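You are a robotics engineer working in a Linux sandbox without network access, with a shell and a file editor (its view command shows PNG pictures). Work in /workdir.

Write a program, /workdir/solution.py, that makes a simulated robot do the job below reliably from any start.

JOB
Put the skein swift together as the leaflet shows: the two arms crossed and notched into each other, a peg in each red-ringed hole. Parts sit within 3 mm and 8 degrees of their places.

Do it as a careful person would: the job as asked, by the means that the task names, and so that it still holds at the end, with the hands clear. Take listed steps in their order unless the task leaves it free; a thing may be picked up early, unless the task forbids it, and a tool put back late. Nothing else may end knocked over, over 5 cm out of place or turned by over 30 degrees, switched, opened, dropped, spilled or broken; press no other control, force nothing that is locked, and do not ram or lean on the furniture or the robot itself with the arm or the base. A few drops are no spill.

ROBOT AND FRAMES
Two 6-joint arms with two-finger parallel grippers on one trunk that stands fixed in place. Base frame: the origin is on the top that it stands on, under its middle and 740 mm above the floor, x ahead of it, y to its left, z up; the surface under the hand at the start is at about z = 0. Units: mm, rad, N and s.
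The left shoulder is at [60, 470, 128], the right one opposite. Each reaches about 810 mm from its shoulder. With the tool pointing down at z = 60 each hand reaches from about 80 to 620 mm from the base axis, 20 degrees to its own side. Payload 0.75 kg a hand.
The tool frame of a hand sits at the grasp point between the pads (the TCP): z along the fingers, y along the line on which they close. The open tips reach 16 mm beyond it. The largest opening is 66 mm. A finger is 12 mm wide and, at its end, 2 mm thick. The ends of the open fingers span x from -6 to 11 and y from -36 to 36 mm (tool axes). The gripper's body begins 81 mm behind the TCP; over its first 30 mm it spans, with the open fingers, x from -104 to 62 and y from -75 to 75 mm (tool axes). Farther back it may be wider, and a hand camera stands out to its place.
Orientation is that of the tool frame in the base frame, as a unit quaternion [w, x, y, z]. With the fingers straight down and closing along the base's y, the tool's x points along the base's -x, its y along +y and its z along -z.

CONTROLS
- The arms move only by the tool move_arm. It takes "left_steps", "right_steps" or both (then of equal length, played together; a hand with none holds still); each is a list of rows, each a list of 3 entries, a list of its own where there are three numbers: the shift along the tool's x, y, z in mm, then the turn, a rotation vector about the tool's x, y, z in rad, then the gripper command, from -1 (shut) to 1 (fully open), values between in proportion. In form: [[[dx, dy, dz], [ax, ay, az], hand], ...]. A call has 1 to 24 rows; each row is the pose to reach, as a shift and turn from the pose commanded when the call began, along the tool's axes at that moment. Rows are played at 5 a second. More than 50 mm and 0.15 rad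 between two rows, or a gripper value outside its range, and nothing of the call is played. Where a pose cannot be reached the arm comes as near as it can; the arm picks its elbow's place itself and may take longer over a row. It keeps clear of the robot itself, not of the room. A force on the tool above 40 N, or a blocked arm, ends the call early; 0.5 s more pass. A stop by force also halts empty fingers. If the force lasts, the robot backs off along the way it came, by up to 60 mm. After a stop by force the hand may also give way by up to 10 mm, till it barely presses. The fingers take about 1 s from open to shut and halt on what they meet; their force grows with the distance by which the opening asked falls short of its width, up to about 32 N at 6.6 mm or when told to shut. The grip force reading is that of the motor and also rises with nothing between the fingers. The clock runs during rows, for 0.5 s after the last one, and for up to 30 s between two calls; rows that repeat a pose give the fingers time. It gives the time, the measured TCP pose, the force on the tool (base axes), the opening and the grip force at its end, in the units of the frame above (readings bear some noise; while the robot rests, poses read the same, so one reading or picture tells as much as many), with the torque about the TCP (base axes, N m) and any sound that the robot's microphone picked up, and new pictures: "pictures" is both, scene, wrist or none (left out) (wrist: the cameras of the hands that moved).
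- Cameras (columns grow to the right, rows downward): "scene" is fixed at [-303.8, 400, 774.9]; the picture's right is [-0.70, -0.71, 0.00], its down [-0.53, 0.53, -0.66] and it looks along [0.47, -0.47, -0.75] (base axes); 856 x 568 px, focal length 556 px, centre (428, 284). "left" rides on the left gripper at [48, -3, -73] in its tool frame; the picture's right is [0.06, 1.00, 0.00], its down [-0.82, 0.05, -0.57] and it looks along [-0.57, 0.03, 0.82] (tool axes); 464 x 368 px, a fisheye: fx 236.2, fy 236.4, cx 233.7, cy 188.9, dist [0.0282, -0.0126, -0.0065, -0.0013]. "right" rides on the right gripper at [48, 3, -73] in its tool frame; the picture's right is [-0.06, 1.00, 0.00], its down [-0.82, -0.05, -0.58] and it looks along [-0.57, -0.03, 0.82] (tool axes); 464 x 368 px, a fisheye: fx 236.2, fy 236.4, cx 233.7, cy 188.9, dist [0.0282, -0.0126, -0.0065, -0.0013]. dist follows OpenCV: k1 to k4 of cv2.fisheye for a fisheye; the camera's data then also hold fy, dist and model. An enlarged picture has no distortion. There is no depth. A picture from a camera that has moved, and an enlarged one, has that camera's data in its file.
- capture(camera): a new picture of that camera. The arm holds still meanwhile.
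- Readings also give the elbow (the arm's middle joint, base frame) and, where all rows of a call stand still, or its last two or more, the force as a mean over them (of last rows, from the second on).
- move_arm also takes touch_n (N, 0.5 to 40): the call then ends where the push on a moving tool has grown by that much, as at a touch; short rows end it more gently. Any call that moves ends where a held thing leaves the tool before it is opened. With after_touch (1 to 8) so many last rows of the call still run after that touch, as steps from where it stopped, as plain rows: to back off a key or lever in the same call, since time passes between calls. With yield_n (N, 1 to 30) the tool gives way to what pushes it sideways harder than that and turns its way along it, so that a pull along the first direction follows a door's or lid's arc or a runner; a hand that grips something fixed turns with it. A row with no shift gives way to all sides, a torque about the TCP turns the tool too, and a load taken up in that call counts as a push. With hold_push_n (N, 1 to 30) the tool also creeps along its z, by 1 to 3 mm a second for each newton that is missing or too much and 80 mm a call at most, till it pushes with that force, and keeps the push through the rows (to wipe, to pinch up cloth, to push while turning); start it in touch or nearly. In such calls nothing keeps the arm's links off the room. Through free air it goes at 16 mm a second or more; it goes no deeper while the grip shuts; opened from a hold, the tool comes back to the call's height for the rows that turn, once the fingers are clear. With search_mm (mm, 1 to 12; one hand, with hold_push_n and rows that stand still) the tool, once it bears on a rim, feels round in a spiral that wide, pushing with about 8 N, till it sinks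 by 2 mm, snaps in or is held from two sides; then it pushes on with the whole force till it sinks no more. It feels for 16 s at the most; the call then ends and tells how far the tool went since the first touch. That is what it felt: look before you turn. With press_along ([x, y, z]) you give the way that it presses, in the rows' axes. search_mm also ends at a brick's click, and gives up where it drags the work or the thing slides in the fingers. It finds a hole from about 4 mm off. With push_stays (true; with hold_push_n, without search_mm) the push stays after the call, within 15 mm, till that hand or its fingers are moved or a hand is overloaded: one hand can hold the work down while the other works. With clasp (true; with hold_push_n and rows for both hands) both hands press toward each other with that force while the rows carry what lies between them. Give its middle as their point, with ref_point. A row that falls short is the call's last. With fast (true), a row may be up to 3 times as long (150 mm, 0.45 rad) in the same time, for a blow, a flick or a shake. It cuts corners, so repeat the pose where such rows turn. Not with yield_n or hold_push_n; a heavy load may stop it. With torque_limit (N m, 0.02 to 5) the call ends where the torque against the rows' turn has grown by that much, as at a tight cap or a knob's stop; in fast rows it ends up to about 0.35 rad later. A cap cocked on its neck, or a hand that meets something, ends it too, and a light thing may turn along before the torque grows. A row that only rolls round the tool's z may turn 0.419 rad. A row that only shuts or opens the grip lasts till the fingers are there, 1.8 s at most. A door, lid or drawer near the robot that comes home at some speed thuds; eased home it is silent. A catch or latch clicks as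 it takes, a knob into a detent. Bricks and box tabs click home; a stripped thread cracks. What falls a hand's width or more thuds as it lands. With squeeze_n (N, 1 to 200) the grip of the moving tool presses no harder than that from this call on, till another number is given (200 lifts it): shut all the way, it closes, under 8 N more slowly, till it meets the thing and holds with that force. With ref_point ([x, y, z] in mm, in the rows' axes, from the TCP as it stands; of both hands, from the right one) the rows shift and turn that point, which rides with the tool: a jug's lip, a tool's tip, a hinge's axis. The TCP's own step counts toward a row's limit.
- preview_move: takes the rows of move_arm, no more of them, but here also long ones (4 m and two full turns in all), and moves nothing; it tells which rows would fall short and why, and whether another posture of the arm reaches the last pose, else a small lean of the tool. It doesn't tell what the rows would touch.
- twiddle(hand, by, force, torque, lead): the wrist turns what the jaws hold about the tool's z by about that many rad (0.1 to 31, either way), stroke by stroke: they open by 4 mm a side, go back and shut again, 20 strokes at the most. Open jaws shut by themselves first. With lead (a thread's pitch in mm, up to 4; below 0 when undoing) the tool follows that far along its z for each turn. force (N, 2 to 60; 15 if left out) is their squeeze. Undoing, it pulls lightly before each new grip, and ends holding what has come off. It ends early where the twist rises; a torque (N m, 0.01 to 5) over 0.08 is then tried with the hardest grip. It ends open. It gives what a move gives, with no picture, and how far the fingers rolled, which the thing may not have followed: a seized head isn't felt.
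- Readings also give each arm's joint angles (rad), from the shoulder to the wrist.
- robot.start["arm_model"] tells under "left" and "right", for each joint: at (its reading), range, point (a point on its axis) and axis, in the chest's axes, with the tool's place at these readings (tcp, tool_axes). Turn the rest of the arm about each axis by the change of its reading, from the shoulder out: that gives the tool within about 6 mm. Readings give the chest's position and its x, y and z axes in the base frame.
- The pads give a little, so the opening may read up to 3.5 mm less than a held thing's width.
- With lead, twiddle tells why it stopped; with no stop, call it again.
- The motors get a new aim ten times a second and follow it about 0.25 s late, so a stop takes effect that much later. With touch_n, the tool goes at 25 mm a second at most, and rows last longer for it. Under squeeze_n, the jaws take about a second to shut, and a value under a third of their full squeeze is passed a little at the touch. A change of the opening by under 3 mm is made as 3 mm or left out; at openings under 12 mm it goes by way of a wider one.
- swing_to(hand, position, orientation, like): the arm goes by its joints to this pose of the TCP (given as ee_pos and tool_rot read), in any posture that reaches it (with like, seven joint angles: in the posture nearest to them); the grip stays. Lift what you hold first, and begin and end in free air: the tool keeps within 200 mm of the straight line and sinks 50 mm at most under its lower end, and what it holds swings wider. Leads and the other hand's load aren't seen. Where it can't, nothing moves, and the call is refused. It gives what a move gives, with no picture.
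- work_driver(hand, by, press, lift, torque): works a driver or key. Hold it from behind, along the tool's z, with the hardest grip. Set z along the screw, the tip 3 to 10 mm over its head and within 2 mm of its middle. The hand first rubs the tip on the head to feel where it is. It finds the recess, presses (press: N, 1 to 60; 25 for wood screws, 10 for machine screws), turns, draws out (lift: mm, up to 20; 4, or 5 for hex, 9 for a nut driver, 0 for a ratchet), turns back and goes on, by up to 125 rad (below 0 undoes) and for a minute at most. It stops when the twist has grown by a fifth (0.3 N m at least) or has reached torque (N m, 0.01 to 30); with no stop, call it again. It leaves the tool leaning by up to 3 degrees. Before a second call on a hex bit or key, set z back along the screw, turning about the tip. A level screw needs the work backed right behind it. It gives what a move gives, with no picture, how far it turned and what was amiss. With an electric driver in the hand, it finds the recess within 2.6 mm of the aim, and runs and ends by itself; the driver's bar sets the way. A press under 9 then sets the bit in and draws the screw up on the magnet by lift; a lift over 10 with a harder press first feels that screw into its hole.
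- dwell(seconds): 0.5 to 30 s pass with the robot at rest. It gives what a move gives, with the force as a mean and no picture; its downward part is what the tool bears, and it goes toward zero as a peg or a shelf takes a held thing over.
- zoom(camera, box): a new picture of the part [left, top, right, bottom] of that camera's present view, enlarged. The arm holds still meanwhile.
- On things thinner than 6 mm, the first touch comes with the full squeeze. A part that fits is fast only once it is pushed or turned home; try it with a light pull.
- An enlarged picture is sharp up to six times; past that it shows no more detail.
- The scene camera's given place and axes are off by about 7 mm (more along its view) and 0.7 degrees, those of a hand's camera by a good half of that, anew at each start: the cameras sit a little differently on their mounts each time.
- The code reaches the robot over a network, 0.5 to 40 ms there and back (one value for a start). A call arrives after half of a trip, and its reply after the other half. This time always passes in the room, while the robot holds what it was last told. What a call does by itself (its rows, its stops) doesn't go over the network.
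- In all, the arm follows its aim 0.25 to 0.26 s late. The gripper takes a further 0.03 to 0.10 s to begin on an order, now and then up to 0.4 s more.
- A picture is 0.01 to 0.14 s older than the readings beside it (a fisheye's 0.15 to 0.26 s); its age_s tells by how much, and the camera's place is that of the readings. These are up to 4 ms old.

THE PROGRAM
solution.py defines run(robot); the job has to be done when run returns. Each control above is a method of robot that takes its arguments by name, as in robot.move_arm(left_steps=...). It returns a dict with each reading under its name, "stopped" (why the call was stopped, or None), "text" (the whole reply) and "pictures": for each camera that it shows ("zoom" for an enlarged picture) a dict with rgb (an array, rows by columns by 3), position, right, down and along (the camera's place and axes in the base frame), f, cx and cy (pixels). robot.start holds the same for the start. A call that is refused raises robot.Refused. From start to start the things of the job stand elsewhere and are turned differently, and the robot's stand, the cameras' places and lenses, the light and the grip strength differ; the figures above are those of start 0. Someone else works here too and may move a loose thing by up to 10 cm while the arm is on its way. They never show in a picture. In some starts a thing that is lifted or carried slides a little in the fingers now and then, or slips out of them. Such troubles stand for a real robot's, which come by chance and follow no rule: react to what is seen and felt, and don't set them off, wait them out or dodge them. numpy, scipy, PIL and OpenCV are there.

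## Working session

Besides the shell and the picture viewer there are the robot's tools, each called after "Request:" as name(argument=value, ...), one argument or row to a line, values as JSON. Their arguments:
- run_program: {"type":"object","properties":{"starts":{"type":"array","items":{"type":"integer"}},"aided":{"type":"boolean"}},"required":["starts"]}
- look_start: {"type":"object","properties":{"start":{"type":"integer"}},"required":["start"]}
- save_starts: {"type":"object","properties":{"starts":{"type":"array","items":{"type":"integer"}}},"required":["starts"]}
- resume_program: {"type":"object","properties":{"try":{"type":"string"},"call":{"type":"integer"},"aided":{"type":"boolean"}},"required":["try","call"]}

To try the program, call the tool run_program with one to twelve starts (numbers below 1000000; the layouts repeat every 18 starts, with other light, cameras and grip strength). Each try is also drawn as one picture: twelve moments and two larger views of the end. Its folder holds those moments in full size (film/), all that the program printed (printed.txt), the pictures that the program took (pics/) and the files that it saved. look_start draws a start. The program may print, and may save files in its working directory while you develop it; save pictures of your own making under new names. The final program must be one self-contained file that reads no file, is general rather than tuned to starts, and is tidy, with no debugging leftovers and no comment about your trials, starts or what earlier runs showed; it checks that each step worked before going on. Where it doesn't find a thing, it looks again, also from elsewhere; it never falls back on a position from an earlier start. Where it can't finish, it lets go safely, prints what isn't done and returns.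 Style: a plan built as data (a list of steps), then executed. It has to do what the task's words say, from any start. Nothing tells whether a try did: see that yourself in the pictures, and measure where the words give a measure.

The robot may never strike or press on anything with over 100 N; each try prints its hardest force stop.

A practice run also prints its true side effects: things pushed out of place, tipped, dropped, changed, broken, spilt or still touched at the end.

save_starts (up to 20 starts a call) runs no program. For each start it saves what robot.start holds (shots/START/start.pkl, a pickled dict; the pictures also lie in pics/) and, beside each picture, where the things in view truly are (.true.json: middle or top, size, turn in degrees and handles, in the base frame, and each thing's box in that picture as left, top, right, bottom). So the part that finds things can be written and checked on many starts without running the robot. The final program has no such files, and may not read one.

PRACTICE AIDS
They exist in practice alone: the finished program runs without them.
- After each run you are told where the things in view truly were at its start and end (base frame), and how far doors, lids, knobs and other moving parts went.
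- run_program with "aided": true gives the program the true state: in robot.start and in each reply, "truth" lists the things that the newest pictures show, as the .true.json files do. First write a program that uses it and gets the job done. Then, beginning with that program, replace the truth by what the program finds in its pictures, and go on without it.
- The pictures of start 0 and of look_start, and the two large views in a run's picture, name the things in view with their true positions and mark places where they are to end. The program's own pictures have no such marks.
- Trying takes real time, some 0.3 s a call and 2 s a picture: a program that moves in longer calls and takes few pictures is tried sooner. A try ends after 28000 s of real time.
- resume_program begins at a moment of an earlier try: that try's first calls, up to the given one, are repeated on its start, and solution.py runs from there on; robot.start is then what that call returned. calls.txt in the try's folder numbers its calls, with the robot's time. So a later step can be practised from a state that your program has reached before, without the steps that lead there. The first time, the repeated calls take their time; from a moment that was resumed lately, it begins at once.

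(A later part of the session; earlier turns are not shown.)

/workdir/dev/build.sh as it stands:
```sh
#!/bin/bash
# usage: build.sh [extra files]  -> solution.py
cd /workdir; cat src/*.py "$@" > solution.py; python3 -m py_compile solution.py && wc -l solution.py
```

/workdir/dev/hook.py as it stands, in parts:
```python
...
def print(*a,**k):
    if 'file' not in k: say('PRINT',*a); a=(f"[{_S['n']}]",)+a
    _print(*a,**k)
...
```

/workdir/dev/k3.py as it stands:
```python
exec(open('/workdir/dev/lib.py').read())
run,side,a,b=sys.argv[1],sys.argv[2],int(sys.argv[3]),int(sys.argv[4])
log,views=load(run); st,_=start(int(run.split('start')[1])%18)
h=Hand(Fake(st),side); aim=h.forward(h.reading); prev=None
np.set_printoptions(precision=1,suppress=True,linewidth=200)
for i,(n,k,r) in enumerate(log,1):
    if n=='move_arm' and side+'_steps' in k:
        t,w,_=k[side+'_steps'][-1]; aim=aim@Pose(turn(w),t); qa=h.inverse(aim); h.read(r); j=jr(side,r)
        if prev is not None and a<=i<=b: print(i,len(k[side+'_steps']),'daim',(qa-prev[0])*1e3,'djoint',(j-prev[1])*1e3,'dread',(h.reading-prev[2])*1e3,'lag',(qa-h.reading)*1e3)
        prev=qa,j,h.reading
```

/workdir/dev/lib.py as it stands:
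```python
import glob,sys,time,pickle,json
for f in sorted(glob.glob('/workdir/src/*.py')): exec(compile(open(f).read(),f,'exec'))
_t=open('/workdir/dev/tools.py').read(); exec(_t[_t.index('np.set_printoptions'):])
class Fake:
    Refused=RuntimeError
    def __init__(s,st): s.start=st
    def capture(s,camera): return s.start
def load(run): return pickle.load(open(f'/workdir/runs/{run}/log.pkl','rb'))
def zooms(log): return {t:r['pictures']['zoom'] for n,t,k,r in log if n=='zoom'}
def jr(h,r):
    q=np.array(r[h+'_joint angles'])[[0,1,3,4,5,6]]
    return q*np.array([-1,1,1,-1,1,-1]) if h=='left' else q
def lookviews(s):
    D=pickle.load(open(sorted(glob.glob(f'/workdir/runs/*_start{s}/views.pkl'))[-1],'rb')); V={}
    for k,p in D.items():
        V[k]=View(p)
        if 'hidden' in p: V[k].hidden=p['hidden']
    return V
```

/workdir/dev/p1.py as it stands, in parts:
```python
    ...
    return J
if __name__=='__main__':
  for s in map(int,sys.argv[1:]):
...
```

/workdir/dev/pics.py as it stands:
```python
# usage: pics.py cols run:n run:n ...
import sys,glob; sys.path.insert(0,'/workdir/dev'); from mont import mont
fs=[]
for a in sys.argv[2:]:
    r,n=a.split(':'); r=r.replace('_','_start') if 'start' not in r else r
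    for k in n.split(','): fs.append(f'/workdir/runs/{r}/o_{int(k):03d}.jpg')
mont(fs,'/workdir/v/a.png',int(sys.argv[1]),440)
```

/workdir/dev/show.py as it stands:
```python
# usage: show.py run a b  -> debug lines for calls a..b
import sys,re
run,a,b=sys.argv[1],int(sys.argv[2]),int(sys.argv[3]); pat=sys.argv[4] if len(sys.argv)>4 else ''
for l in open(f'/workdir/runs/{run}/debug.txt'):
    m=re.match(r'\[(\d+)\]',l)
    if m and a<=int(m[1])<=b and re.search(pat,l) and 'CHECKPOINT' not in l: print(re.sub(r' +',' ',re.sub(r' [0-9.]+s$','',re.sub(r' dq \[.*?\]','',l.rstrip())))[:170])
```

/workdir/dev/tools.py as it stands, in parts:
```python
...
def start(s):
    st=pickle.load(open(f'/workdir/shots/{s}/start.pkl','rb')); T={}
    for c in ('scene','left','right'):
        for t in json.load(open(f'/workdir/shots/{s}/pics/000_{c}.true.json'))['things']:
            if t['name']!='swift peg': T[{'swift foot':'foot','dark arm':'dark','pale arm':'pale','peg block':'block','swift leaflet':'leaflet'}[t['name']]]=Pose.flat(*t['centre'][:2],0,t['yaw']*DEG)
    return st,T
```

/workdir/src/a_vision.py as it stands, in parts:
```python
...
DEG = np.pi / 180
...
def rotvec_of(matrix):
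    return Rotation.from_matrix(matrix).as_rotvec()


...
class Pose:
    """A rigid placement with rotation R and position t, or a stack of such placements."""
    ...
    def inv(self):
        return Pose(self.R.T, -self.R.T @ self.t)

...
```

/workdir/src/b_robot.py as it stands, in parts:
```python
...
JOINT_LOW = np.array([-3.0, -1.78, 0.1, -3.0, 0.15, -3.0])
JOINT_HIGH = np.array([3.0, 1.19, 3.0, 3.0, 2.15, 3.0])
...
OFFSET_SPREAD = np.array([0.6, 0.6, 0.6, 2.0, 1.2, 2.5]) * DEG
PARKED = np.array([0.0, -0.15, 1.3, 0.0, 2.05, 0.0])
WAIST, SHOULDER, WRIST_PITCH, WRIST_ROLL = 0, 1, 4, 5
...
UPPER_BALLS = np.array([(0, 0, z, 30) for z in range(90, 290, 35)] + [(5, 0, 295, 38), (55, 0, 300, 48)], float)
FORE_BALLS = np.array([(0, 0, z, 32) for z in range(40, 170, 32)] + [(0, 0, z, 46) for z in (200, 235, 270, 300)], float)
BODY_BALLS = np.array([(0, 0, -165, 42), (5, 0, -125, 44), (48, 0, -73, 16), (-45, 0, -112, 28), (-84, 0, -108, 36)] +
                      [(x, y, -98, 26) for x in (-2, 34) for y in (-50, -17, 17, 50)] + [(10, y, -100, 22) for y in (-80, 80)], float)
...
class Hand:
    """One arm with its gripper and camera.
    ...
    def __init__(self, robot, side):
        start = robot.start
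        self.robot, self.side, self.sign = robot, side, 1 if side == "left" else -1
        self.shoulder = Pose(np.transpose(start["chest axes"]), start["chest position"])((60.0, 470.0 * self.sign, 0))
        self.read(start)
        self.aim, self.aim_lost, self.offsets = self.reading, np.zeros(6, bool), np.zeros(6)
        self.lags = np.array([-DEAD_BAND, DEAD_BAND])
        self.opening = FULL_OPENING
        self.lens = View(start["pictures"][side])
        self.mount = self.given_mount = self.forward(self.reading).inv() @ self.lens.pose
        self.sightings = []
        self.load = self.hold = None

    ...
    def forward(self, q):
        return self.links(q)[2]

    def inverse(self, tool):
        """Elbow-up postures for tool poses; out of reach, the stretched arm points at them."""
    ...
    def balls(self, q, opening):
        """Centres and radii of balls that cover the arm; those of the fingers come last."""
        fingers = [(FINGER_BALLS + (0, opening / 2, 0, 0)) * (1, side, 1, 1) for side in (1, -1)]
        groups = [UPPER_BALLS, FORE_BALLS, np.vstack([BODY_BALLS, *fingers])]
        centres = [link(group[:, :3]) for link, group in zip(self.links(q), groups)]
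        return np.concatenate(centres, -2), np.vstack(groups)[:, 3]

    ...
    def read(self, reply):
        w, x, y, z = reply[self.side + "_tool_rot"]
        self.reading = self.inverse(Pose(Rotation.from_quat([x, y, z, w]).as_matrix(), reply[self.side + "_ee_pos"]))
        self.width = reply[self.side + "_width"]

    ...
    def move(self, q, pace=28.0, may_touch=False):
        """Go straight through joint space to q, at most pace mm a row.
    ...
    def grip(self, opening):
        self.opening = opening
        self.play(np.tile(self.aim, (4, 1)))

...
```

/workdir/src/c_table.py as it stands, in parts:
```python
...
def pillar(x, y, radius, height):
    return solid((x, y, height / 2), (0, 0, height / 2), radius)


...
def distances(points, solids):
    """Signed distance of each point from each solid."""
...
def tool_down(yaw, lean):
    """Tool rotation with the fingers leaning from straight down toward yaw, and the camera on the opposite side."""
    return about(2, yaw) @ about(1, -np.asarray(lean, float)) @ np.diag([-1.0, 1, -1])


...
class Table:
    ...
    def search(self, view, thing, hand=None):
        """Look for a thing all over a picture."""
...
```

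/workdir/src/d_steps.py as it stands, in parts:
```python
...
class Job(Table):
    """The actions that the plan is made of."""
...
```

View /workdir/v/a.png

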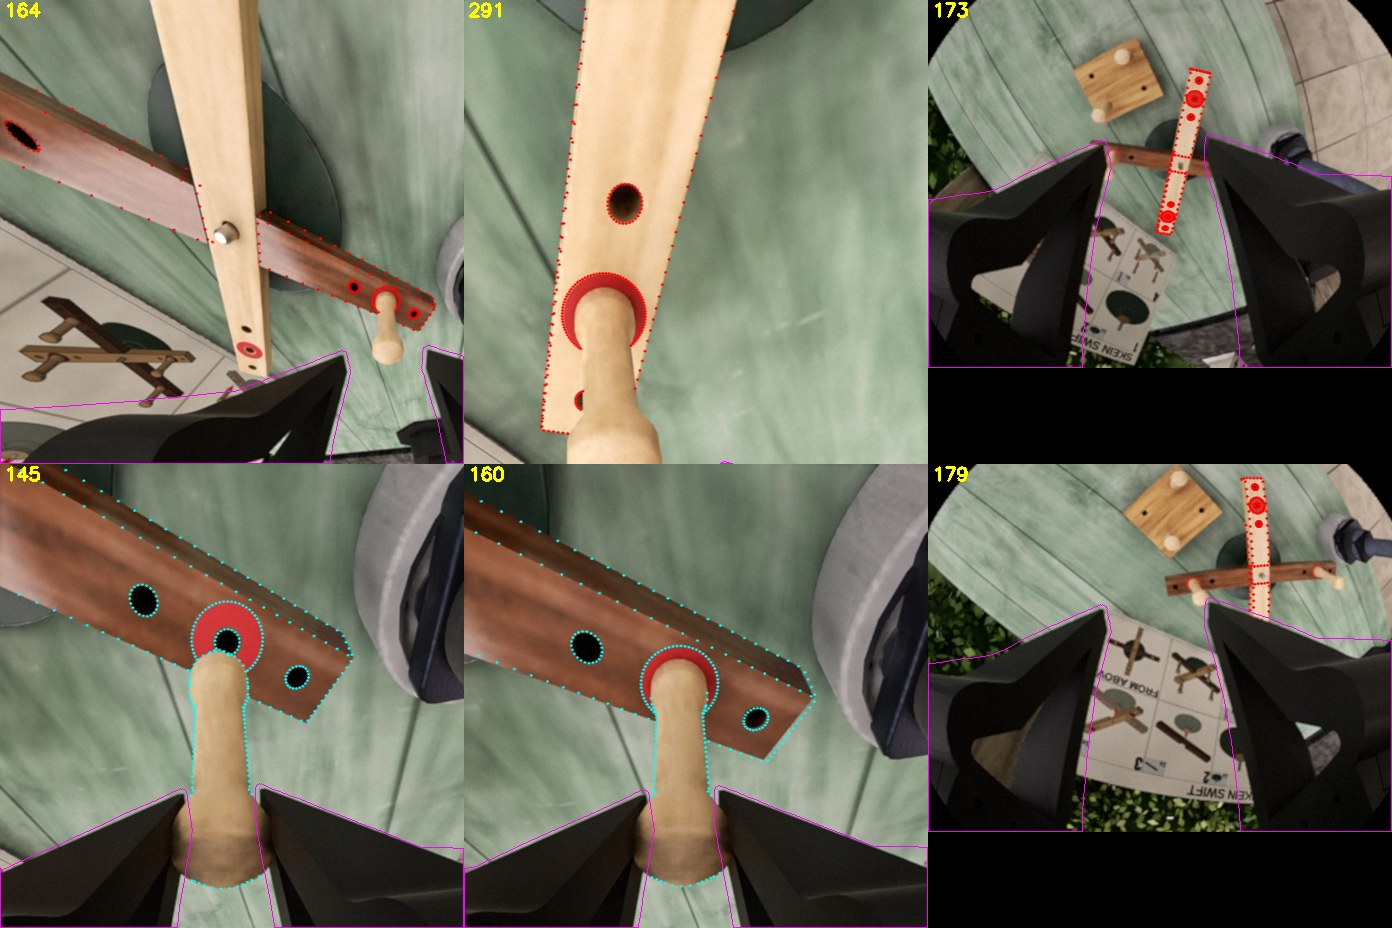

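```bash
cd /workdir && python3 dev/pics.py 4 014_5:107,167,184,281 014_7:142,144,166 014_6:81
```

```text
(no output)
```

View /workdir/v/a.png

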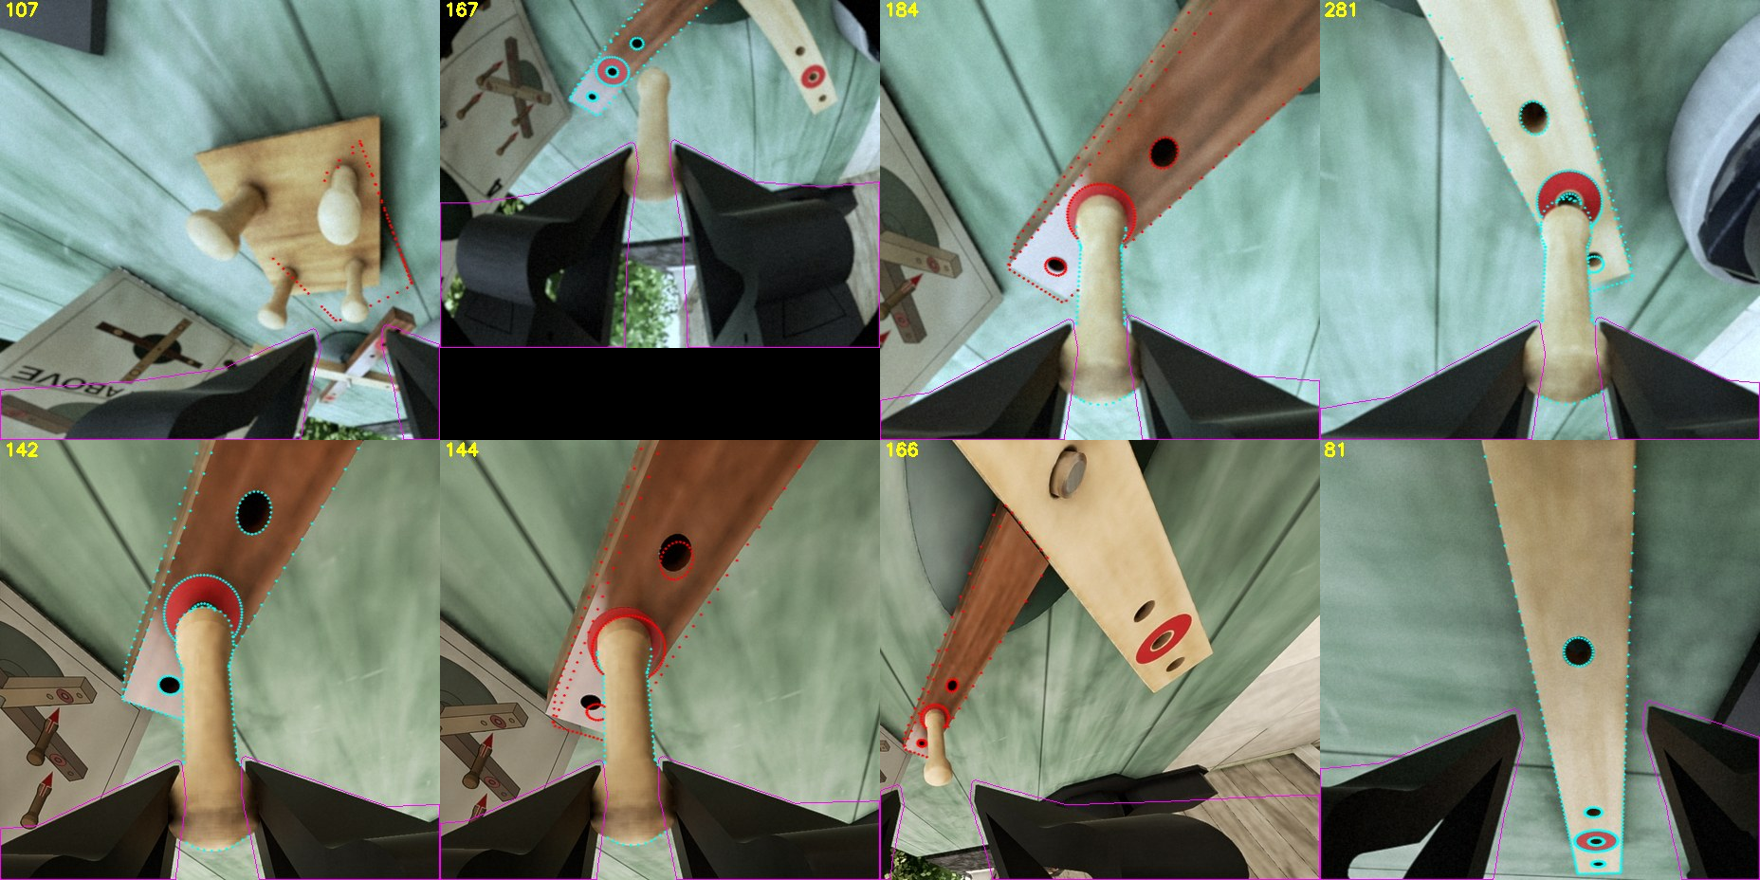

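```bash
cd /workdir && python3 - <<'E'
exec(open('/workdir/dev/lib.py').read())
log,views=load('014_start6')
for i in (67,69,71,79,81):
    t=log[i][2]['text'].splitlines(); print(i+1,[l for l in t if not l.startswith(('left','chest','time','right_ft','right_w','right_g'))])
E
python3 dev/k3.py 014_start6 right 66 82 | cut -c1-220; python3 dev/show.py 014_start8 56 67; python3 dev/show.py 014_start15 94 100;python3 dev/show.py 014_start2 66 77; python3 dev/show.py 014_start16 24 32
```

```text
68 ['right_ee_pos: [55.4, -306.2, 44.9]', 'right_tool_rot: [-0.008, 0.989, 0.113, -0.097]', 'right_joint angles: [1.368, -0.417, 0.0, 2.656, 0.232, 0.962, -2.142]', 'right_elbow: [46.0, -536.0, 425.9]', "right joints allow a turn about the tool's z of: [0.524, -0.873]"]
70 ['right_ee_pos: [53.9, -304.8, 36.2]', 'right_tool_rot: [-0.012, 0.989, 0.113, -0.095]', 'right_joint angles: [1.381, -0.393, 0.0, 2.674, 0.237, 0.908, -2.142]', 'right_elbow: [49.1, -529.0, 428.0]', "right hand out of reach, approached as far as the arm can: row 2 (row 2: the arm would meet the robot's body; short by 4.0 mm and 0.0 rad)", "right joints allow a turn about the tool's z of: [0.698, 0.0]"]
72 ['right_ee_pos: [53.3, -304.9, 34.9]', 'right_tool_rot: [-0.01, 0.989, 0.112, -0.094]', 'right_joint angles: [1.386, -0.387, 0.0, 2.676, 0.237, 0.902, -2.133]', 'right_elbow: [48.9, -527.1, 428.2]', "right hand out of reach, approached as far as the arm can: row 3 (row 3: the arm would meet the robot's body; short by 4.0 mm and 0.0 rad)", "right joints allow a turn about the tool's z of: [0.524, 0.0]"]
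80 ['right_ee_pos: [53.5, -306.7, 35.2]', 'right_tool_rot: [-0.008, 0.989, 0.108, -0.096]', 'right_joint angles: [1.382, -0.389, 0.0, 2.676, 0.237, 0.911, -2.129]', 'right_elbow: [49.1, -528.0, 428.1]', "right hand out of reach, approached as far as the arm can: row 2 (row 2: the arm would meet the robot's body; short by 5.0 mm and 0.0 rad)", "right joints allow a turn about the tool's z of: [0.698, 0.0]"]
82 ['right_ee_pos: [53.5, -306.7, 35.2]', 'right_tool_rot: [-0.008, 0.989, 0.108, -0.096]', 'right_mean force: [0.45, 2.29, 0.02]', 'right_joint angles: [1.382, -0.389, 0.0, 2.676, 0.237, 0.911, -2.129]', 'right_elbow: [49.1, -528.0, 428.1]', "right joints allow a turn about the tool's z of: [5.061, -0.873]"]
67 7 daim [ 105.3   82.5  129.6   47.6 -211.6   96.1] djoint [  87.   73.  131.   44. -213.   80.] dread [  87.1   72.   133.6   43.3 -213.5   80.3] lag [ 7.2  0.6  3.3 23.9  2.  -2.1]
68 4 daim [ 3.4 -0.   0.  -0.  10.3  0. ] djoint [0. 4. 1. 5. 2. 0.] dread [ 0.2  3.6 -1.1  2.8  2.6  2.4] lag [10.4 -3.   4.5 21.   9.7 -4.5]
70 5 daim [  32.9   80.    47.6   27.1 -134.8  -10.4] djoint [ 13.  24.  18.   5. -54.   0.] dread [ 11.9  25.9  18.3   8.5 -54.   -2.5] lag [ 31.4  51.1  33.8  39.6 -71.1 -12.5]
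71 5 daim [ 12.1  26.2  15.3   7.8 -34.5  -2.7] djoint [-2.  0.  2.  2.  1. -7.] dread [-1.3 -1.6  2.5 -0.3 -0.1 -7.2] lag [  44.8   78.9   46.6   47.6 -105.5   -8. ]
72 5 daim [ 12.8  27.   14.    7.9 -34.5   7.8] djoint [ 7.  6.  0. -2. -7. 16.] dread [ 8.2  7.4 -1.5 -2.3 -5.2 16.7] lag [  49.4   98.5   62.1   57.9 -134.8  -16.9]
74 5 daim [ 10.3  28.6  14.6  10.2 -36.8  -8.9] djoint [-4.  3.  0.  6. -1.  0.] dread [-3.1  3.2  0.5  4.3 -0.2  1.8] lag [  62.8  124.    76.2   63.7 -171.4  -27.6]
75 4 daim [ 11.   24.4  14.4   7.5 -34.2  -9.4] djoint [ 0.  2.  0. -4.  1.  0.] dread [-1.5  0.5  0.  -1.1  1.5 -0.7] lag [  75.3  147.9   90.5   72.3 -207.2  -36.3]
76 4 daim [ 11.8  24.1  14.4   8.  -35.   -9. ] djoint [0. 0. 0. 0. 0. 2.] dread [ 0.   1.1  0.5  0.3 -1.6 -0.5] lag [  87.1  170.9  104.4   80.  -240.6  -44.8]
78 4 daim [  9.5  19.8  13.7   6.9 -30.   -8. ] djoint [ 0. -4.  0. -2.  4.  0.] dread [-0.6 -5.1  1.7  0.3  1.9 -2.3] lag [  97.2  195.9  116.4   86.6 -272.5  -50.5]
79 4 daim [ 10.9  24.3  13.1   7.2 -33.1  -7.2] djoint [ 0. -1.  0.  0.  3.  0.] dread [-1.2 -2.6 -0.3 -1.6  4.7  2.5] lag [ 109.3  222.8  129.8   95.4 -310.3  -60.3]
80 4 daim [ 11.5  25.6  13.2   8.  -35.4  -8.5] djoint [ 0. -2.  0.  0.  2.  2.] dread [-0.1 -1.1 -0.1 -0.2  1.2  0.2] lag [ 121.   249.5  143.1  103.7 -346.8  -69. ]
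82 4 daim [0. 0. 0. 0. 0. 0.] djoint [0. 0. 0. 0. 0. 0.] dread [0. 0. 0. 0. 0. 0.] lag [ 121.   249.5  143.1  103.7 -346.8  -69. ]
[56] move left tcp [ 142.6 -114.9 91. ] err [0. 0.1 0.2] F [-0.4, 3.4, 1.9] w 29.7
[57] track dark arm ok s0.92 n307 e0.34 [135.3 -86.8 70.6] yaw-74.9 ax[ 0.2 -0.5] d[-0. 0. -0.]
[57] track foot ok s1.00 n52 e0.78 [134.9 -88.1 -0.9] yaw0.1 ax[-0.2 0.7] d[ 0.1 0.3 -0. ]
[57] watch MISS [ 0.7 0.3 29.6] yaw 0.2 tilt [ 0.2 -0.5]
[57] enter True
[58] move left tcp [ 142.5 -114.2 80.5] err [ 0.6 0.5 -0.9] F [0.9, -1.4, 4.2] w 29.7
[59] track dark arm ok s0.90 n297 e0.34 [135.3 -86.3 60. ] yaw-74.9 ax[-0.2 -0.4] d[ 0. -0. -0.]
[59] track foot ok s1.00 n68 e0.49 [135. -88.1 -0.8] yaw0.1 ax[0. 0.6] d[0.1 0. 0.1]
[59] watch MISS [ 0.3 1.1 18.8] yaw 0.2 tilt [-0.2 -0.4]
[60] move left tcp [ 142.5 -114.2 69. ] err [ 0.1 0.7 -1.7] F [1.1, 0.8, 3.1] w 29.7
[61] track dark arm ok s0.90 n293 e0.34 [135.4 -86.1 48.8] yaw-75.0 ax[-0.1 -0.5] d[-0. 0. 0.]
[61] track foot ok s1.00 n82 e0.42 [135.1 -87.9 -0.6] yaw0.1 ax[0. 0.5] d[0.1 0.3 0.2]
[61] watch MISS [0.3 1. 7.4] yaw 0.1 tilt [-0.1 -0.5]
[62] move left tcp [ 142.4 -114.1 62.5] err [-0. 0.6 2.4] F [0.0, -1.7, 8.7] w 29.7
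[63] track dark arm ok s0.91 n287 e0.34 [135.2 -86.3 42.2] yaw-75.1 ax[-0.1 -0.5] d[-0. 0.1 0.1]
[63] track foot ok s0.98 n94 e0.39 [134.9 -88. -0.5] yaw0.1 ax[0. 0.6] d[-0.2 -0.1 0.1]
[63] watch MISS [0.3 0.9 0.8] yaw 0.0 tilt [-0.1 -0.5]
[63] lower True
[64] grip left (48.0,) width 47.7
[65] move left tcp [139.2 -98.5 82. ] err [ 0.4 1.1 -10.3] F [3.0, -14.7, -2.5] w 47.7
[66] move left tcp [136.1 -83.8 104.3] err [ 0.5 0.8 -9.6] F [2.8, -15.3, -2.0] w 47.7
[67] learn left [-0.9 -0.4 0.8 -0.3 -3.3 -2.3]
[67] spot foot ok s0.89 n131 e0.26 [135.3 -88.3 -1. ] yaw0.1 ax[-0.1 0.5] d[ 0.4 -0.4 -0.5]
[67] spot dark arm ok s0.94 n252 e0.53 [135.5 -86.9 42. ] yaw-75.0 ax[-0.1 0.7] d[0.2 0.7 1.1]
[67] PRINT notch the pale arm into it: no hand can bring a part to the dark arm
[67] PRINT notch the pale arm into it: no hand can bring a part to the dark arm
[67] PRINT Not done: notch the pale arm into it; put a peg in ringed hole 1; put a peg in ringed hole 2; put a peg in ringed hole 3; put a peg in ringed hole 4; take the 
[67] PRINT robot time 117.8 cpu 19
[95] move left tcp [332.1 467.2 363.2] err [-4.6 -3.2 6.6] F [7.1, -0.2, 3.0] w 47.8
[95] route right 1 -> [ 0.2 -0.8 2.5 0.1 1. -0.4]
[96] move right tcp [ 258.8 -410.4 154.3] err [0. 0.6 0.5] F [5.0, 0.2, 4.6] w 42.0
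[97] learn right [ 0.1 0.2 -0.3 -1.5 -2.3 -4.8]
[97] spot peg block ok s0.96 n113 e0.58 [ 265.9 -365.6 -0.2] yaw92.7 ax[-1.6 1.5] d[17.4 11.8 3.2]
[97] spot peg 1 ok s0.98 n54 e2.05 [ 294.8 -386.9 13.6] yaw32.7 ax[-0.4 0.2] d[-7.2 6.7 1. ]
[98] move right tcp [ 288. -389.8 114.4] err [-0.5 0.5 -2.5] F [0.2, -0.7, 4.3] w 42.0
[99] move right tcp [ 287.5 -389.9 116.9] err [-0.7 0.5 0.7] F [8.3, 0.9, 2.4] w 42.0
[100] track peg 1 FAIL s0.16 n146 e1.00 
[100] PRINT put a peg in ringed hole 1: the peg 1 was lost from sight
[100] route right 1 -> [ 0.2 -0.7 2.4 0.2 1. -0.4]
[66] move left tcp [328.9 311. 285.1] err [-1.3 0.1 1.7] F [0.7, -1.2, -4.9] w 47.6
[67] move left tcp [334.9 470.9 359.2] err [-1.6 1. 2.4] F [1.6, -0.7, -4.7] w 47.6
[67] route right 1 -> [ 2.1 -0. 2.2 -0.3 1.3 -0.7]
[69] move right tcp [ -5.8 -233.8 74.7] err [ 3.8 -1.5 -5. ] F [-0.5, 0.7, 3.6] w 48.0
[70] learn right [-0.3 -0.3 -0. 2.4 1.1 0.6]
[70] spot pale arm ok s1.00 n199 e0.73 [ 46. -248.3 -0.1] yaw166.4 ax[-0.2 0.7] d[-9.6 -1.3 2.9]
[71] move right tcp [ 5. -239.7 35.1] err [ 4.9 -2.7 -5.7] F [-0.5, 1.7, 4.2] w 48.0
[72] move right tcp [ 3.6 -237.7 37. ] err [ 3.4 -0.5 -3.8] F [-1.5, 0.7, -4.8] w 48.0
[73] move right tcp [ 1.5 -236.2 40.3] err [ 1.3 0.7 -0.5] F [-3.1, 4.2, -3.7] w 48.0
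[74] track pale arm FAIL s0.04 n227 e1.49 
[74] PRINT notch the pale arm into it: the pale arm was lost from sight
[74] route right 1 -> [ 2.1 -0. 2.2 -0.3 1.3 -0.6]
[75] move right tcp [ -17.3 -234.5 79.9] err [ 1.5 -2. -2.6] F [-0.4, 2.0, -6.4] w 48.0
[76] spot pale arm FAIL s0.18 n188 e2.31 
[77] learn right [-0.2 -0.3 -0.1 2.3 1.1 0.7]
[77] search pale arm ok s0.94 n234 e0.44 [ 7. -189.8 -1. ] yaw166.2 ax[-0.2 0.6] d[-38.9 58.5 -0.9]
[77] PRINT notch the pale arm into it: the pale arm was not where it had been
[77] PRINT Not done: notch the pale arm into it; put a peg in ringed hole 1; put a peg in ringed hole 2; put a peg in ringed hole 3; put a peg in ringed hole 4; take the 
[77] PRINT robot time 148.7 cpu 23
[25] move left tcp [336.8 472.4 354.5] err [ 0.1 2.4 -2.2] F [1.1, -0.5, -5.1] w 66.0
[25] route right 1 -> [ 1.3 -0.1 2.2 -0. 1.1 1.4]
[26] move right tcp [ 136.5 -200.7 86.6] err [ 2.3 -1.4 -2.2] F [1.8, 3.7, 4.1] w 47.9
[27] learn right [-0.2 -0.2 -0.2 3.3 0.3 -1.7]
[27] spot dark arm ok s0.96 n281 e0.47 [ 81.3 -189. 1.7] yaw-0.9 ax[ 0.4 -0. ] d[-20.4 7.4 4.5]
[28] move right tcp [ 115.9 -190.3 46.4] err [ 1.1 -0.8 -0.8] F [0.8, 1.7, 4.6] w 47.9
[29] track dark arm FAIL s0.07 n387 e1.00 
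[29] PRINT put the dark arm on the foot's pin: the dark arm was lost from sight
[29] choose_heading 7
[29] route right 1 -> [ 1.4 -0.1 2.2 0. 1.1 1.4]
[30] move right tcp [ 115. -190.9 96.1] err [ 0.1 -1.5 2.9] F [-0.5, 0.5, -6.2] w 47.9
[31] spot dark arm FAIL s0.45 n333 e0.77 
[32] learn right [-0.1 -0.2 -0.2 3.2 0.2 -1.9]
[32] search dark arm ok s0.38 n239 e1.44 [ 162.5 -212.4 0.4] yaw-0.6 ax[0.2 2. ] d[ 81.2 -23.5 -1.3]
[32] PRINT put the dark arm on the foot's pin: the dark arm was not where it had been
[32] PRINT Not done: put the dark arm on the foot's pin; notch the pale arm into it; put a peg in ringed hole 1; put a peg in ringed hole 2; put a peg in ringed hole 3; p
[32] PRINT robot time 73.9 cpu 17
```

```bash
cd /workdir && cat > dev/e7.py <<'E'

import pickle
def run(robot):
    job=Job(robot)
    for hand in job.hands:
        q=hand.q
        while hand.forward(q).t[2]<350: q[SHOULDER]-=0.02
        hand.move(q); hand.move(PARKED)
    rng=np.random.default_rng(1); out=[]
    for hand in job.hands:
        hand.opening=48.0; hand.grip(48.0)
        n=0
        while n<260:
            kind=n%2
            c=hand.shoulder[:2] if kind==0 else np.zeros(2)
            a=rng.uniform(-1.9,1.9) if kind else rng.uniform(0,2.2)*-hand.sign; r=rng.uniform(90,230) if kind==0 else rng.uniform(60,200)
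            tool=Pose(tool_down(rng.uniform(0,6.28),rng.uniform(-25,45)*DEG),(c[0]+r*np.cos(a),c[1]+r*np.sin(a),rng.choice([22,70,130])))
            q=hand.inverse(tool)
            if (q<JOINT_LOW).any() or (q>JOINT_HIGH).any() or np.linalg.norm(hand.forward(q).t-tool.t)>1: continue
            centres,radii=hand.balls(q,48.0)
            S=[pillar(*hand.shoulder[:2],62,190)]+job.fixtures
            g=distances(centres,S)-radii[:,None]; g[:len(UPPER_BALLS),0]=1e3
            if not -15<g.min()<35: continue
            qs=np.linspace(hand.aim,q,12)[1:].copy(); qs[:-1,1]-=0.5*np.sin(np.linspace(0.3,2.9,10))
            steps=hand.forward(hand.aim).inv()@hand.forward(qs)
            rows=[[t.tolist(),w.tolist(),0.45] for t,w in zip(steps.t,rotvec_of(steps.R))]
            try: text=robot.preview_move(**{hand.side+'_steps':rows})['text']
            except robot.Refused as e: text='REFUSED '+str(e)
            out.append((hand.side,q,g,text)); n+=1
            if n<5: print(g.min(),text[:600])
    pickle.dump(out,open('prev.pkl','wb'))
E
dev/build.sh dev/e7.py
```

```text
1427 solution.py
```

Request:
run_program(
  starts=[0],
)

```text
start 0: the program ran to its end; ended at 36 s after 526 calls; force stops 0; side effects: none; picture: runs/015_start0/film.png
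truly, at the start (base frame, mm): swift foot middle [199.0, -78.0, 38.0], turned -97.0 degrees; dark arm middle [116.0, 156.0, 10.0], turned 0.0 degrees; pale arm middle [122.0, 259.0, 10.0], turned 9.0 degrees; swift peg middle [197.0, -217.0, 54.0], turned -93.0 degrees; swift peg middle [267.0, -220.0, 54.0], turned -93.0 degrees; swift peg middle [194.0, -277.0, 54.0], turned -93.0 degrees; swift peg middle [264.0, -280.0, 54.0], turned -93.0 degrees; swift leaflet middle [476.0, 14.0, 133.0], turned -72.0 degrees; peg block middle [230.0, -248.0, 12.0], turned -93.0 degrees
truly, at the end (base frame, mm): swift foot middle [199.0, -78.0, 38.0], turned -97.0 degrees; dark arm middle [116.0, 156.0, 10.0], turned 0.0 degrees; pale arm middle [122.0, 259.0, 10.0], turned 9.0 degrees; swift peg middle [197.0, -217.0, 54.0], turned -93.0 degrees; swift peg middle [267.0, -220.0, 54.0], turned -93.0 degrees; swift peg middle [194.0, -277.0, 54.0], turned -93.0 degrees; swift peg middle [264.0, -280.0, 54.0], turned -93.0 degrees; peg block middle [230.0, -248.0, 12.0], turned -93.0 degrees
16.726455688476562 every row is in reach
20.45093536376953 every row is in reach
13.05853271484375 every row is in reach
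15.625247955322266 every row is in reach
32.89451217651367 right hand would fall short: row 8, 9, 10, 11 (row 8: joint 6 at its end (1 is at the shoulder); short by 11.0 mm and 1.1 rad; no clear posture reaches the last pose from here; it does with the tool turned by [0.367, -0.279, 0.244] rad about the base axes)
25.476951599121094 every row is in reach
27.952003479003906 every row is in reach
26.06708526611328 every row is in reach
```

```bash
cd /workdir && python3 - <<'E'
exec(open('/workdir/dev/lib.py').read())
import re,collections
out=pickle.load(open('runs/015_start0/prev.pkl','rb'))
print(collections.Counter(re.sub(r'[\d.]+','N',m[1]) if (m:=re.search(r'\(row \d+: ([^;]*)',t)) else t[:30] for _,_,_,t in out))
rows=collections.defaultdict(list)
for side,q,g,t in out:
    ok='every row' in t; body='meet' in t and '11 (row' in t
    if not(ok or body): continue
    i,j=np.unravel_index(g.argmin(),g.shape)
    part='upper' if i<len(UPPER_BALLS) else 'fore' if i<len(UPPER_BALLS)+len(FORE_BALLS) else 'finger' if i>=len(g)-10 else 'body%d'%(i-len(UPPER_BALLS)-len(FORE_BALLS))
    rows[(['own','post','pole','Lplate','Lbox','Rplate','Rbox'][j],part)].append((round(float(g.min())),ok))
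for k,v in sorted(rows.items()): print(k,'ok',sorted(a for a,b in v if b)[:8],'BAD',sorted(a for a,b in v if not b)[-8:])
print(BODY_BALLS)
E
```

```text
Counter({'every row is in reach': 351, 'joint N at its end (N is at the shoulder)': 86, "the arm would meet the robot's body": 76, "the arm can't take that pose from this posture": 4, 'the arm is stretched': 3})
('Lbox', 'finger') ok [27] BAD []
('Lplate', 'finger') ok [13, 14] BAD [0, 4, 7, 9, 10, 11, 12, 23]
('Rbox', 'body13') ok [] BAD [1]
('Rbox', 'finger') ok [] BAD [-3]
('Rplate', 'finger') ok [15, 15, 23, 31] BAD [-9, -8, -7, -2, -1, 1, 6, 10]
('own', 'body1') ok [-8] BAD []
('own', 'body10') ok [28] BAD []
('own', 'body11') ok [26] BAD [11]
('own', 'body12') ok [-10, -9, -7, -6, -3, 0, 5, 5] BAD [-8, -6, -6, 4, 4, 9, 17]
('own', 'body13') ok [-13, -13, 9, 10, 11, 12, 12, 13] BAD [-10, -10, -10, -3, -3, -2, 9, 16]
('own', 'body14') ok [-14, -13, -6, -1, 0, 3, 3, 5] BAD [-11, -10, -7, -7, 0, 6, 6]
('own', 'body2') ok [-5, -3, -2, 2, 2, 4, 5, 27] BAD []
('own', 'body4') ok [-15, -8, -7, 1, 2, 4, 5, 6] BAD [-6, -5, -5, 0, 1, 3, 6, 23]
('own', 'body5') ok [] BAD [-3]
('own', 'body9') ok [-7, -4, -4, 2, 7, 10, 12, 12] BAD [-14, -11, -11, 0, 16]
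('own', 'finger') ok [-14, -13, -12, -12, -12, -9, -9, -9] BAD [9]
('own', 'fore') ok [7, 8, 9, 10, 14, 14, 29] BAD [2, 3, 5, 6]
('pole', 'body12') ok [-12, 8, 22, 32] BAD []
('pole', 'body13') ok [-10, -8, -6, -3, 1, 7, 8, 18] BAD []
('pole', 'body14') ok [-11, -10, -8, 0, 5, 8, 12, 15] BAD [-3]
('pole', 'body2') ok [-12, -10, 0, 11, 17] BAD []
('pole', 'body4') ok [-15, -13, -12, -12, -10, -6, -4, -2] BAD [-10]
('pole', 'body8') ok [-1] BAD []
('pole', 'body9') ok [-14, -9, 1, 6] BAD []
('pole', 'fore') ok [-7, -2, 15, 26] BAD [-5, 13]
('post', 'body1') ok [10] BAD []
('post', 'body10') ok [33] BAD []
('post', 'body11') ok [2, 33] BAD []
('post', 'body12') ok [-13, -8, -4, -2, 3, 6, 11, 14] BAD []
('post', 'body13') ok [-11, -11, -8, -8, -6, -3, 6, 12] BAD []
('post', 'body14') ok [-13, -10, -7, -6, -2, -1, 4, 7] BAD []
('post', 'body2') ok [-9, -1, 2, 15, 16, 17, 21, 22] BAD []
('post', 'body4') ok [-5, 3, 7, 10, 10, 17, 21, 22] BAD []
('post', 'body8') ok [-10, -7] BAD []
('post', 'body9') ok [-13, -6, 26, 26, 27, 33] BAD []
('post', 'finger') ok [-14, -14, -12, -12, -11, -11, -7, -4] BAD [-14]
[[   0.    0. -165.   42.]
 [   5.    0. -125.   44.]
 [  48.    0.  -73.   16.]
 [ -45.    0. -112.   28.]
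 [ -84.    0. -108.   36.]
 [  -2.  -50.  -98.   26.]
 [  -2.  -17.  -98.   26.]
 [  -2.   17.  -98.   26.]
 [  -2.   50.  -98.   26.]
 [  34.  -50.  -98.   26.]
 [  34.  -17.  -98.   26.]
 [  34.   17.  -98.   26.]
 [  34.   50.  -98.   26.]
 [  10.  -80. -100.   22.]
 [  10.   80. -100.   22.]]
```

```bash
cd /workdir && python3 - <<'E'
exec(open('/workdir/dev/lib.py').read())
import re,collections
out=pickle.load(open('runs/015_start0/prev.pkl','rb'))
st,_=start(0); H={s:Hand(Fake(st),s) for s in ('left','right')}
J=collections.Counter((s,re.search(r'joint (\d)',t)[1]) for s,q,g,t in out if 'at its end' in t); print(J)
Q=np.array([q for s,q,g,t in out if 'at its end' in t]); print(np.percentile(Q,[0,10,50,90,100],axis=0)); Q=np.array([q for s,q,g,t in out if 'every' in t]); print(np.percentile(Q,[0,10,50,90,100],axis=0))
for s,q,g,t in [o for o in out if 'at its end' in o[3]][:6]: print(s,q,t[22:130])
P=[];Y=[]
for s,q,g,t in out:
    ok='every row' in t; body='meet' in t and '11 (row' in t
    h=H[s]
    if (ok or body) and np.linalg.norm((h.forward(q).t-h.shoulder)[:2])<240:
        c,r=h.balls(q,48.0); P.append(c[len(UPPER_BALLS):]-(*h.shoulder[:2],0)); Y.append(ok); R=r[len(UPPER_BALLS):]
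P=np.array(P);Y=np.array(Y); print(len(Y),Y.sum())
res=[]
for r1,h1,r2,h2 in itertools.product((105,112,118,125,132),(15,22,30,40,55,75,95),(45,52,62,70,78,86),(100,130,160,190)):
    g=(distances(P,[pillar(0,0,r1,h1),pillar(0,0,r2,h2)])-R[:,None]).min((1,2))
    res.append((((g>1.5)&~Y).sum()*3+((g<=1.5)&Y).sum(),((g>1.5)&~Y).sum(),((g<=1.5)&Y).sum(),r1,h1,r2,h2))
for x in sorted(res)[:8]: print(*x)
E
```

```text
Counter({('right', '6'): 44, ('left', '6'): 38, ('left', '5'): 3, ('right', '5'): 1})
[[-2.58 -0.84  0.63 -0.68  0.36 -2.98]
 [-1.7  -0.63  1.03 -0.37  0.8  -2.73]
 [ 0.74  0.15  2.02 -0.04  1.22 -1.41]
 [ 1.78  0.72  2.62  0.33  1.71  2.66]
 [ 2.33  0.97  2.8   0.61  2.    2.93]]
[[-2.78 -1.19  0.4  -1.02  0.26 -2.96]
 [-1.66 -0.78  1.   -0.46  0.77 -2.27]
 [ 0.04  0.01  2.15  0.01  1.2  -0.  ]
 [ 1.72  0.71  2.67  0.44  1.56  2.14]
 [ 2.34  1.08  2.87  1.17  2.08  2.85]]
left [-1.86 -0.04  2.    0.14  0.86  2.74] hort: row 8, 9, 10, 11 (row 8: joint 6 at its end (1 is at the shoulder); short by 13.0 mm and 0.925 rad; an
left [-1.53  0.13  1.73 -0.01  1.28  1.94] hort: row 10, 11 (row 10: joint 6 at its end (1 is at the shoulder); short by 21.0 mm and 1.396 rad; another
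left [-1.05 -0.35  2.52 -0.15  1.21  2.64] hort: row 10, 11 (row 10: joint 6 at its end (1 is at the shoulder); short by 9.0 mm and 0.855 rad; another 
left [-1.58  0.71  1.06  0.4   1.38  1.49] hort: row 11 (row 11: joint 6 at its end (1 is at the shoulder); short by 33.0 mm and 1.571 rad; another pos
left [-1.32 -0.8   2.54 -0.08  1.46  2.2 ] hort: row 10, 11 (row 10: joint 6 at its end (1 is at the shoulder); short by 10.0 mm and 1.169 rad; another
left [-1.62  0.16  2.11  0.02  0.79  2.93] hort: row 8, 9, 10, 11 (row 8: joint 6 at its end (1 is at the shoulder); short by 13.0 mm and 0.89 rad; ano
229 159
15 0 15 118 55 86 100
17 1 14 118 55 78 100
17 3 8 112 55 86 100
19 4 7 112 55 78 100
21 0 21 112 75 45 100
21 0 21 112 75 45 130
21 0 21 112 75 45 160
21 0 21 112 75 52 100
```

```bash
cd /workdir && cat > dev/s1.py <<'E'
exec(open('/workdir/dev/lib.py').read())
NAMES={'foot':'foot','dark arm':'dark','pale arm':'pale','peg block':'block'}
def data(run):
    st,cks=pickle.load(open(run+'/ck.pkl','rb')); s=int(run.split('start')[1]); _,T=start(s%18)
    n,state=min(cks.values(),key=lambda x:x[0]); H=[Hand(Fake(st),x) for x in ('left','right')]
    S=[(k,)+tuple(x) for k in (0,1) for x in state[1+k]['sightings']]
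    now={t:d['pose'][2] for t,d in zip(['foot','dark','pale','block'],state[3:7])}
    return H,S,T,now,[state[1+k]['offsets'] for k in (0,1)]
def joint(H,S,a=1.5,b=0.012,sc=12.0,sy=1.0,sz=2.0):
    k=np.array([s[0] for s in S]); name=np.array([s[1] for s in S]); rd=np.array([s[2] for s in S]); seen=Pose(np.array([s[3] for s in S]),np.array([s[4] for s in S])); te=np.array([s[5] for s in S])
    A={s[1]:s[7] for s in S if np.isfinite(s[7]).all()}; dist=np.linalg.norm(seen.t,axis=1); sig=a+b*dist
    same=(name[:,None]==name)/sig**2; same/=same.sum(1,keepdims=True)
    anch=np.array([A.get(n,np.full(4,np.nan)) for n in name]); cnt=(name[:,None]==name).sum(1)
    def poses(x):
        P=H[0].forward(rd+x[:12].reshape(2,6)[k])@seen
        return Pose(P.R,P.t+np.array([h.shoulder-H[0].shoulder for h in H])[k])
    def res(x):
        P=poses(x); xy=P.t[:,:2]; m=same@xy
        w=1/np.sqrt(cnt)[:,None]
        return np.r_[np.nan_to_num(np.c_[P.t[:,2]/(sz+0.004*dist),P.R[:,2,:2]/(te*DEG),(xy-m)/sig[:,None],w*(m-anch[:,:2]-x[12:]*1e3)/5.0,np.cross(P.R[:,:2,0],anch[:,2:])/(sy*DEG)]).ravel(),x[:12]/np.tile(OFFSET_SPREAD,2),x[12:]*1e3/sc]
    x=np.zeros(14)
    for loss in ('soft_l1','cauchy'): x=least_squares(res,x,loss=loss,f_scale=2.0,x_scale=0.01,max_nfev=20).x
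    P=poses(x); m=same@P.t[:,:2]
    return x,{NAMES[n]:m[list(name).index(n)] for n in set(name)},P,k,name,dist
D=[(r,)+data(r) for r in sorted(glob.glob('runs/01[34]_start*'))]
def ev(show=False,**kw):
    E=[];E0=[];C=[]
    for r,H,S,T,now,off in D:
        x,m,P,k,name,dist=joint(H,S,**kw)
        e={n:np.linalg.norm(m[n]-T[n].t[:2]) for n in m}; e0={n:np.linalg.norm(now[n][:2]-T[n].t[:2]) for n in m}
        close=(dist<200)&(name=='foot'); C+=list(np.linalg.norm(P.t[close,:2]-T['foot'].t[:2],axis=1))
        E+=list(e.values()); E0+=list(e0.values())
        if show: print(r[5:],'new',np.array([e.get(n,np.nan) for n in NAMES.values()]).round(0),'old',np.array([e0.get(n,np.nan) for n in NAMES.values()]).round(0),(x[:12]/DEG).round(1),(x[12:]*1e3).round(0))
    print(kw,'new rms %.1f max %.1f'%(np.sqrt(np.mean(np.square(E))),max(E)),'old rms %.1f max %.1f'%(np.sqrt(np.mean(np.square(E0))),max(E0)),'close %.1f'%np.sqrt(np.mean(np.square(C))))
if __name__=='__main__':
    ev(True)
    for kw in (dict(a=3),dict(b=0.03),dict(a=1,b=0.005),dict(sc=8),dict(sc=20),dict(sy=2),dict(sy=0.6),dict(sz=1)): ev(**kw)
E
python3 dev/s1.py 2>&1 | grep -v -i deprec
```

```text
Traceback (most recent call last):
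  File "/workdir/dev/s1.py", line 25, in <module>
    D=[(r,)+data(r) for r in sorted(glob.glob('runs/01[34]_start*'))]
            ~~~~^^^
  File "/workdir/dev/s1.py", line 4, in data
    st,cks=pickle.load(open(run+'/ck.pkl','rb')); s=int(run.split('start')[1]); _,T=start(s%18)
                       ~~~~^^^^^^^^^^^^^^^^^^^^
FileNotFoundError: [Errno 2] No such file or directory: 'runs/014_start12/ck.pkl'
```

```bash
cd /workdir && sed -i "s#sorted(glob.glob('runs/01\[34\]_start\*'))#[f[:-7] for f in sorted(glob.glob('runs/01[34]_start*/ck.pkl'))]#" dev/s1.py && python3 dev/s1.py 2>&1 | grep -v -i deprec
```

```text
  return np.r_[np.nan_to_num(np.c_[P.t[:,2]/(sz+0.004*dist),P.R[:,2,:2]/(te*DEG),(xy-m)/sig[:,None],w*(m-anch[:,:2]-x[12:]*1e3)/5.0,np.cross(P.R[:,:2,0],anch[:,2:])/(sy*DEG)]).ravel(),x[:12]/np.tile(OFFSET_SPREAD,2),x[12:]*1e3/sc]
013_start0 new [ 6.  4.  4. 18.] old [ 11. 248. 343.   9.] [-0.7  0.2  0.   3.1 -0.2  0.3  0.1 -0.1 -0.3 -1.3 -0.8 -2.1] [-16.  15.]
013_start1 new [ 2.  6.  9. 16.] old [  6. 160. 297.  25.] [ 0.1 -0.1 -0.1 -3.  -2.4 -2.4 -0.8 -0.3  0.2  3.2 -0.9 -9.7] [3. 4.]
013_start3 new [ 6.  4.  5. 26.] old [  2. 185. 327.  15.] [-1.2  0.2  0.1  3.2  0.7  1.7 -0.4 -0.5  0.   2.9  0.3 -2.2] [14. 24.]
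014_start10 new [3. 5. 6. 4.] old [  3. 246. 346.   4.] [-0.9 -0.1  0.1  1.1 -2.6  3.4 -0.2 -0.4 -0.2  0.5 -0.3 -3.2] [5. 7.]
014_start11 new [3. 3. 5. 6.] old [  4. 244.   8.   6.] [-0.5 -0.1  0.1 -0.1 -1.9 -0.1 -0.5 -0.2  0.1  0.6  1.  -2.2] [5. 2.]
014_start14 new [ 6.  4.  7. 22.] old [ 14. 199. 275.   7.] [-0.8  0.4 -0.1  4.6  0.7 -0.1 -0.2  0.1 -0.3 -0.9 -0.4  1.3] [-17.  -5.]
014_start15 new [4. 3. 6. 7.] old [ 23. 246. 346.  20.] [ 0.3  0.  -0.2 -3.  -1.5  4.2  1.1 -0.2  0.  -0.5 -1.2 -1.8] [11. -2.]
014_start16 new [ 3. 21. 26. 31.] old [ 7. 15. 18. 24.] [ 0.5 -0.4  0.2 -4.5 -1.8 -1.7 -0.8 -0.4 -0.   3.1  0.6 -2.2] [-1.  4.]
014_start2 new [ 6.  5. 12.  9.] old [  6. 261.   3.   9.] [ 0.3 -0.3  0.2 -0.4  2.   2.  -0.5 -0.3 -0.1  2.1  1.2  0.8] [11. -5.]
014_start4 new [ 6.  3.  5. 14.] old [ 14. 259. 387.  12.] [ 1.  -0.1 -0.2 -4.   0.8  1.4 -0.5 -0.4 -0.   0.1  2.2  3.3] [-9. -5.]
014_start5 new [ 7.  5.  6. 17.] old [ 12. 203. 322.  17.] [ 0.3  0.1  0.  -0.3 -1.4 -3.3 -0.   0.3 -0.1 -3.1 -0.  -2.3] [ -2. -18.]
014_start6 new [ 1.  7. 10.  8.] old [ 3.  8.  7. 10.] [-0.3 -0.  -0.1  1.   0.1 -1.3 -0.5 -0.  -0.1  0.5  1.2  2.6] [ 4. 12.]
014_start7 new [ 8.  4.  4. 10.] old [ 11. 264. 348.   9.] [-0.8  0.2  0.   3.8 -1.   3.3 -0.3  0.1 -0.3 -0.1 -1.3  2.9] [2. 2.]
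{} new rms 10.5 max 30.5 old rms 175.2 max 387.0 close 5.3
{'a': 3} new rms 10.6 max 29.7 old rms 175.2 max 387.0 close 5.3
{'b': 0.03} new rms 10.1 max 30.4 old rms 175.2 max 387.0 close 5.2
{'a': 1, 'b': 0.005} new rms 11.1 max 30.9 old rms 175.2 max 387.0 close 6.0
{'sc': 8} new rms 10.5 max 30.5 old rms 175.2 max 387.0 close 5.5
{'sc': 20} new rms 10.5 max 30.5 old rms 175.2 max 387.0 close 5.2
{'sy': 2} new rms 10.3 max 29.2 old rms 175.2 max 387.0 close 5.6
{'sy': 0.6} new rms 10.6 max 31.6 old rms 175.2 max 387.0 close 5.2
{'sz': 1} new rms 10.5 max 30.5 old rms 175.2 max 387.0 close 5.2
```

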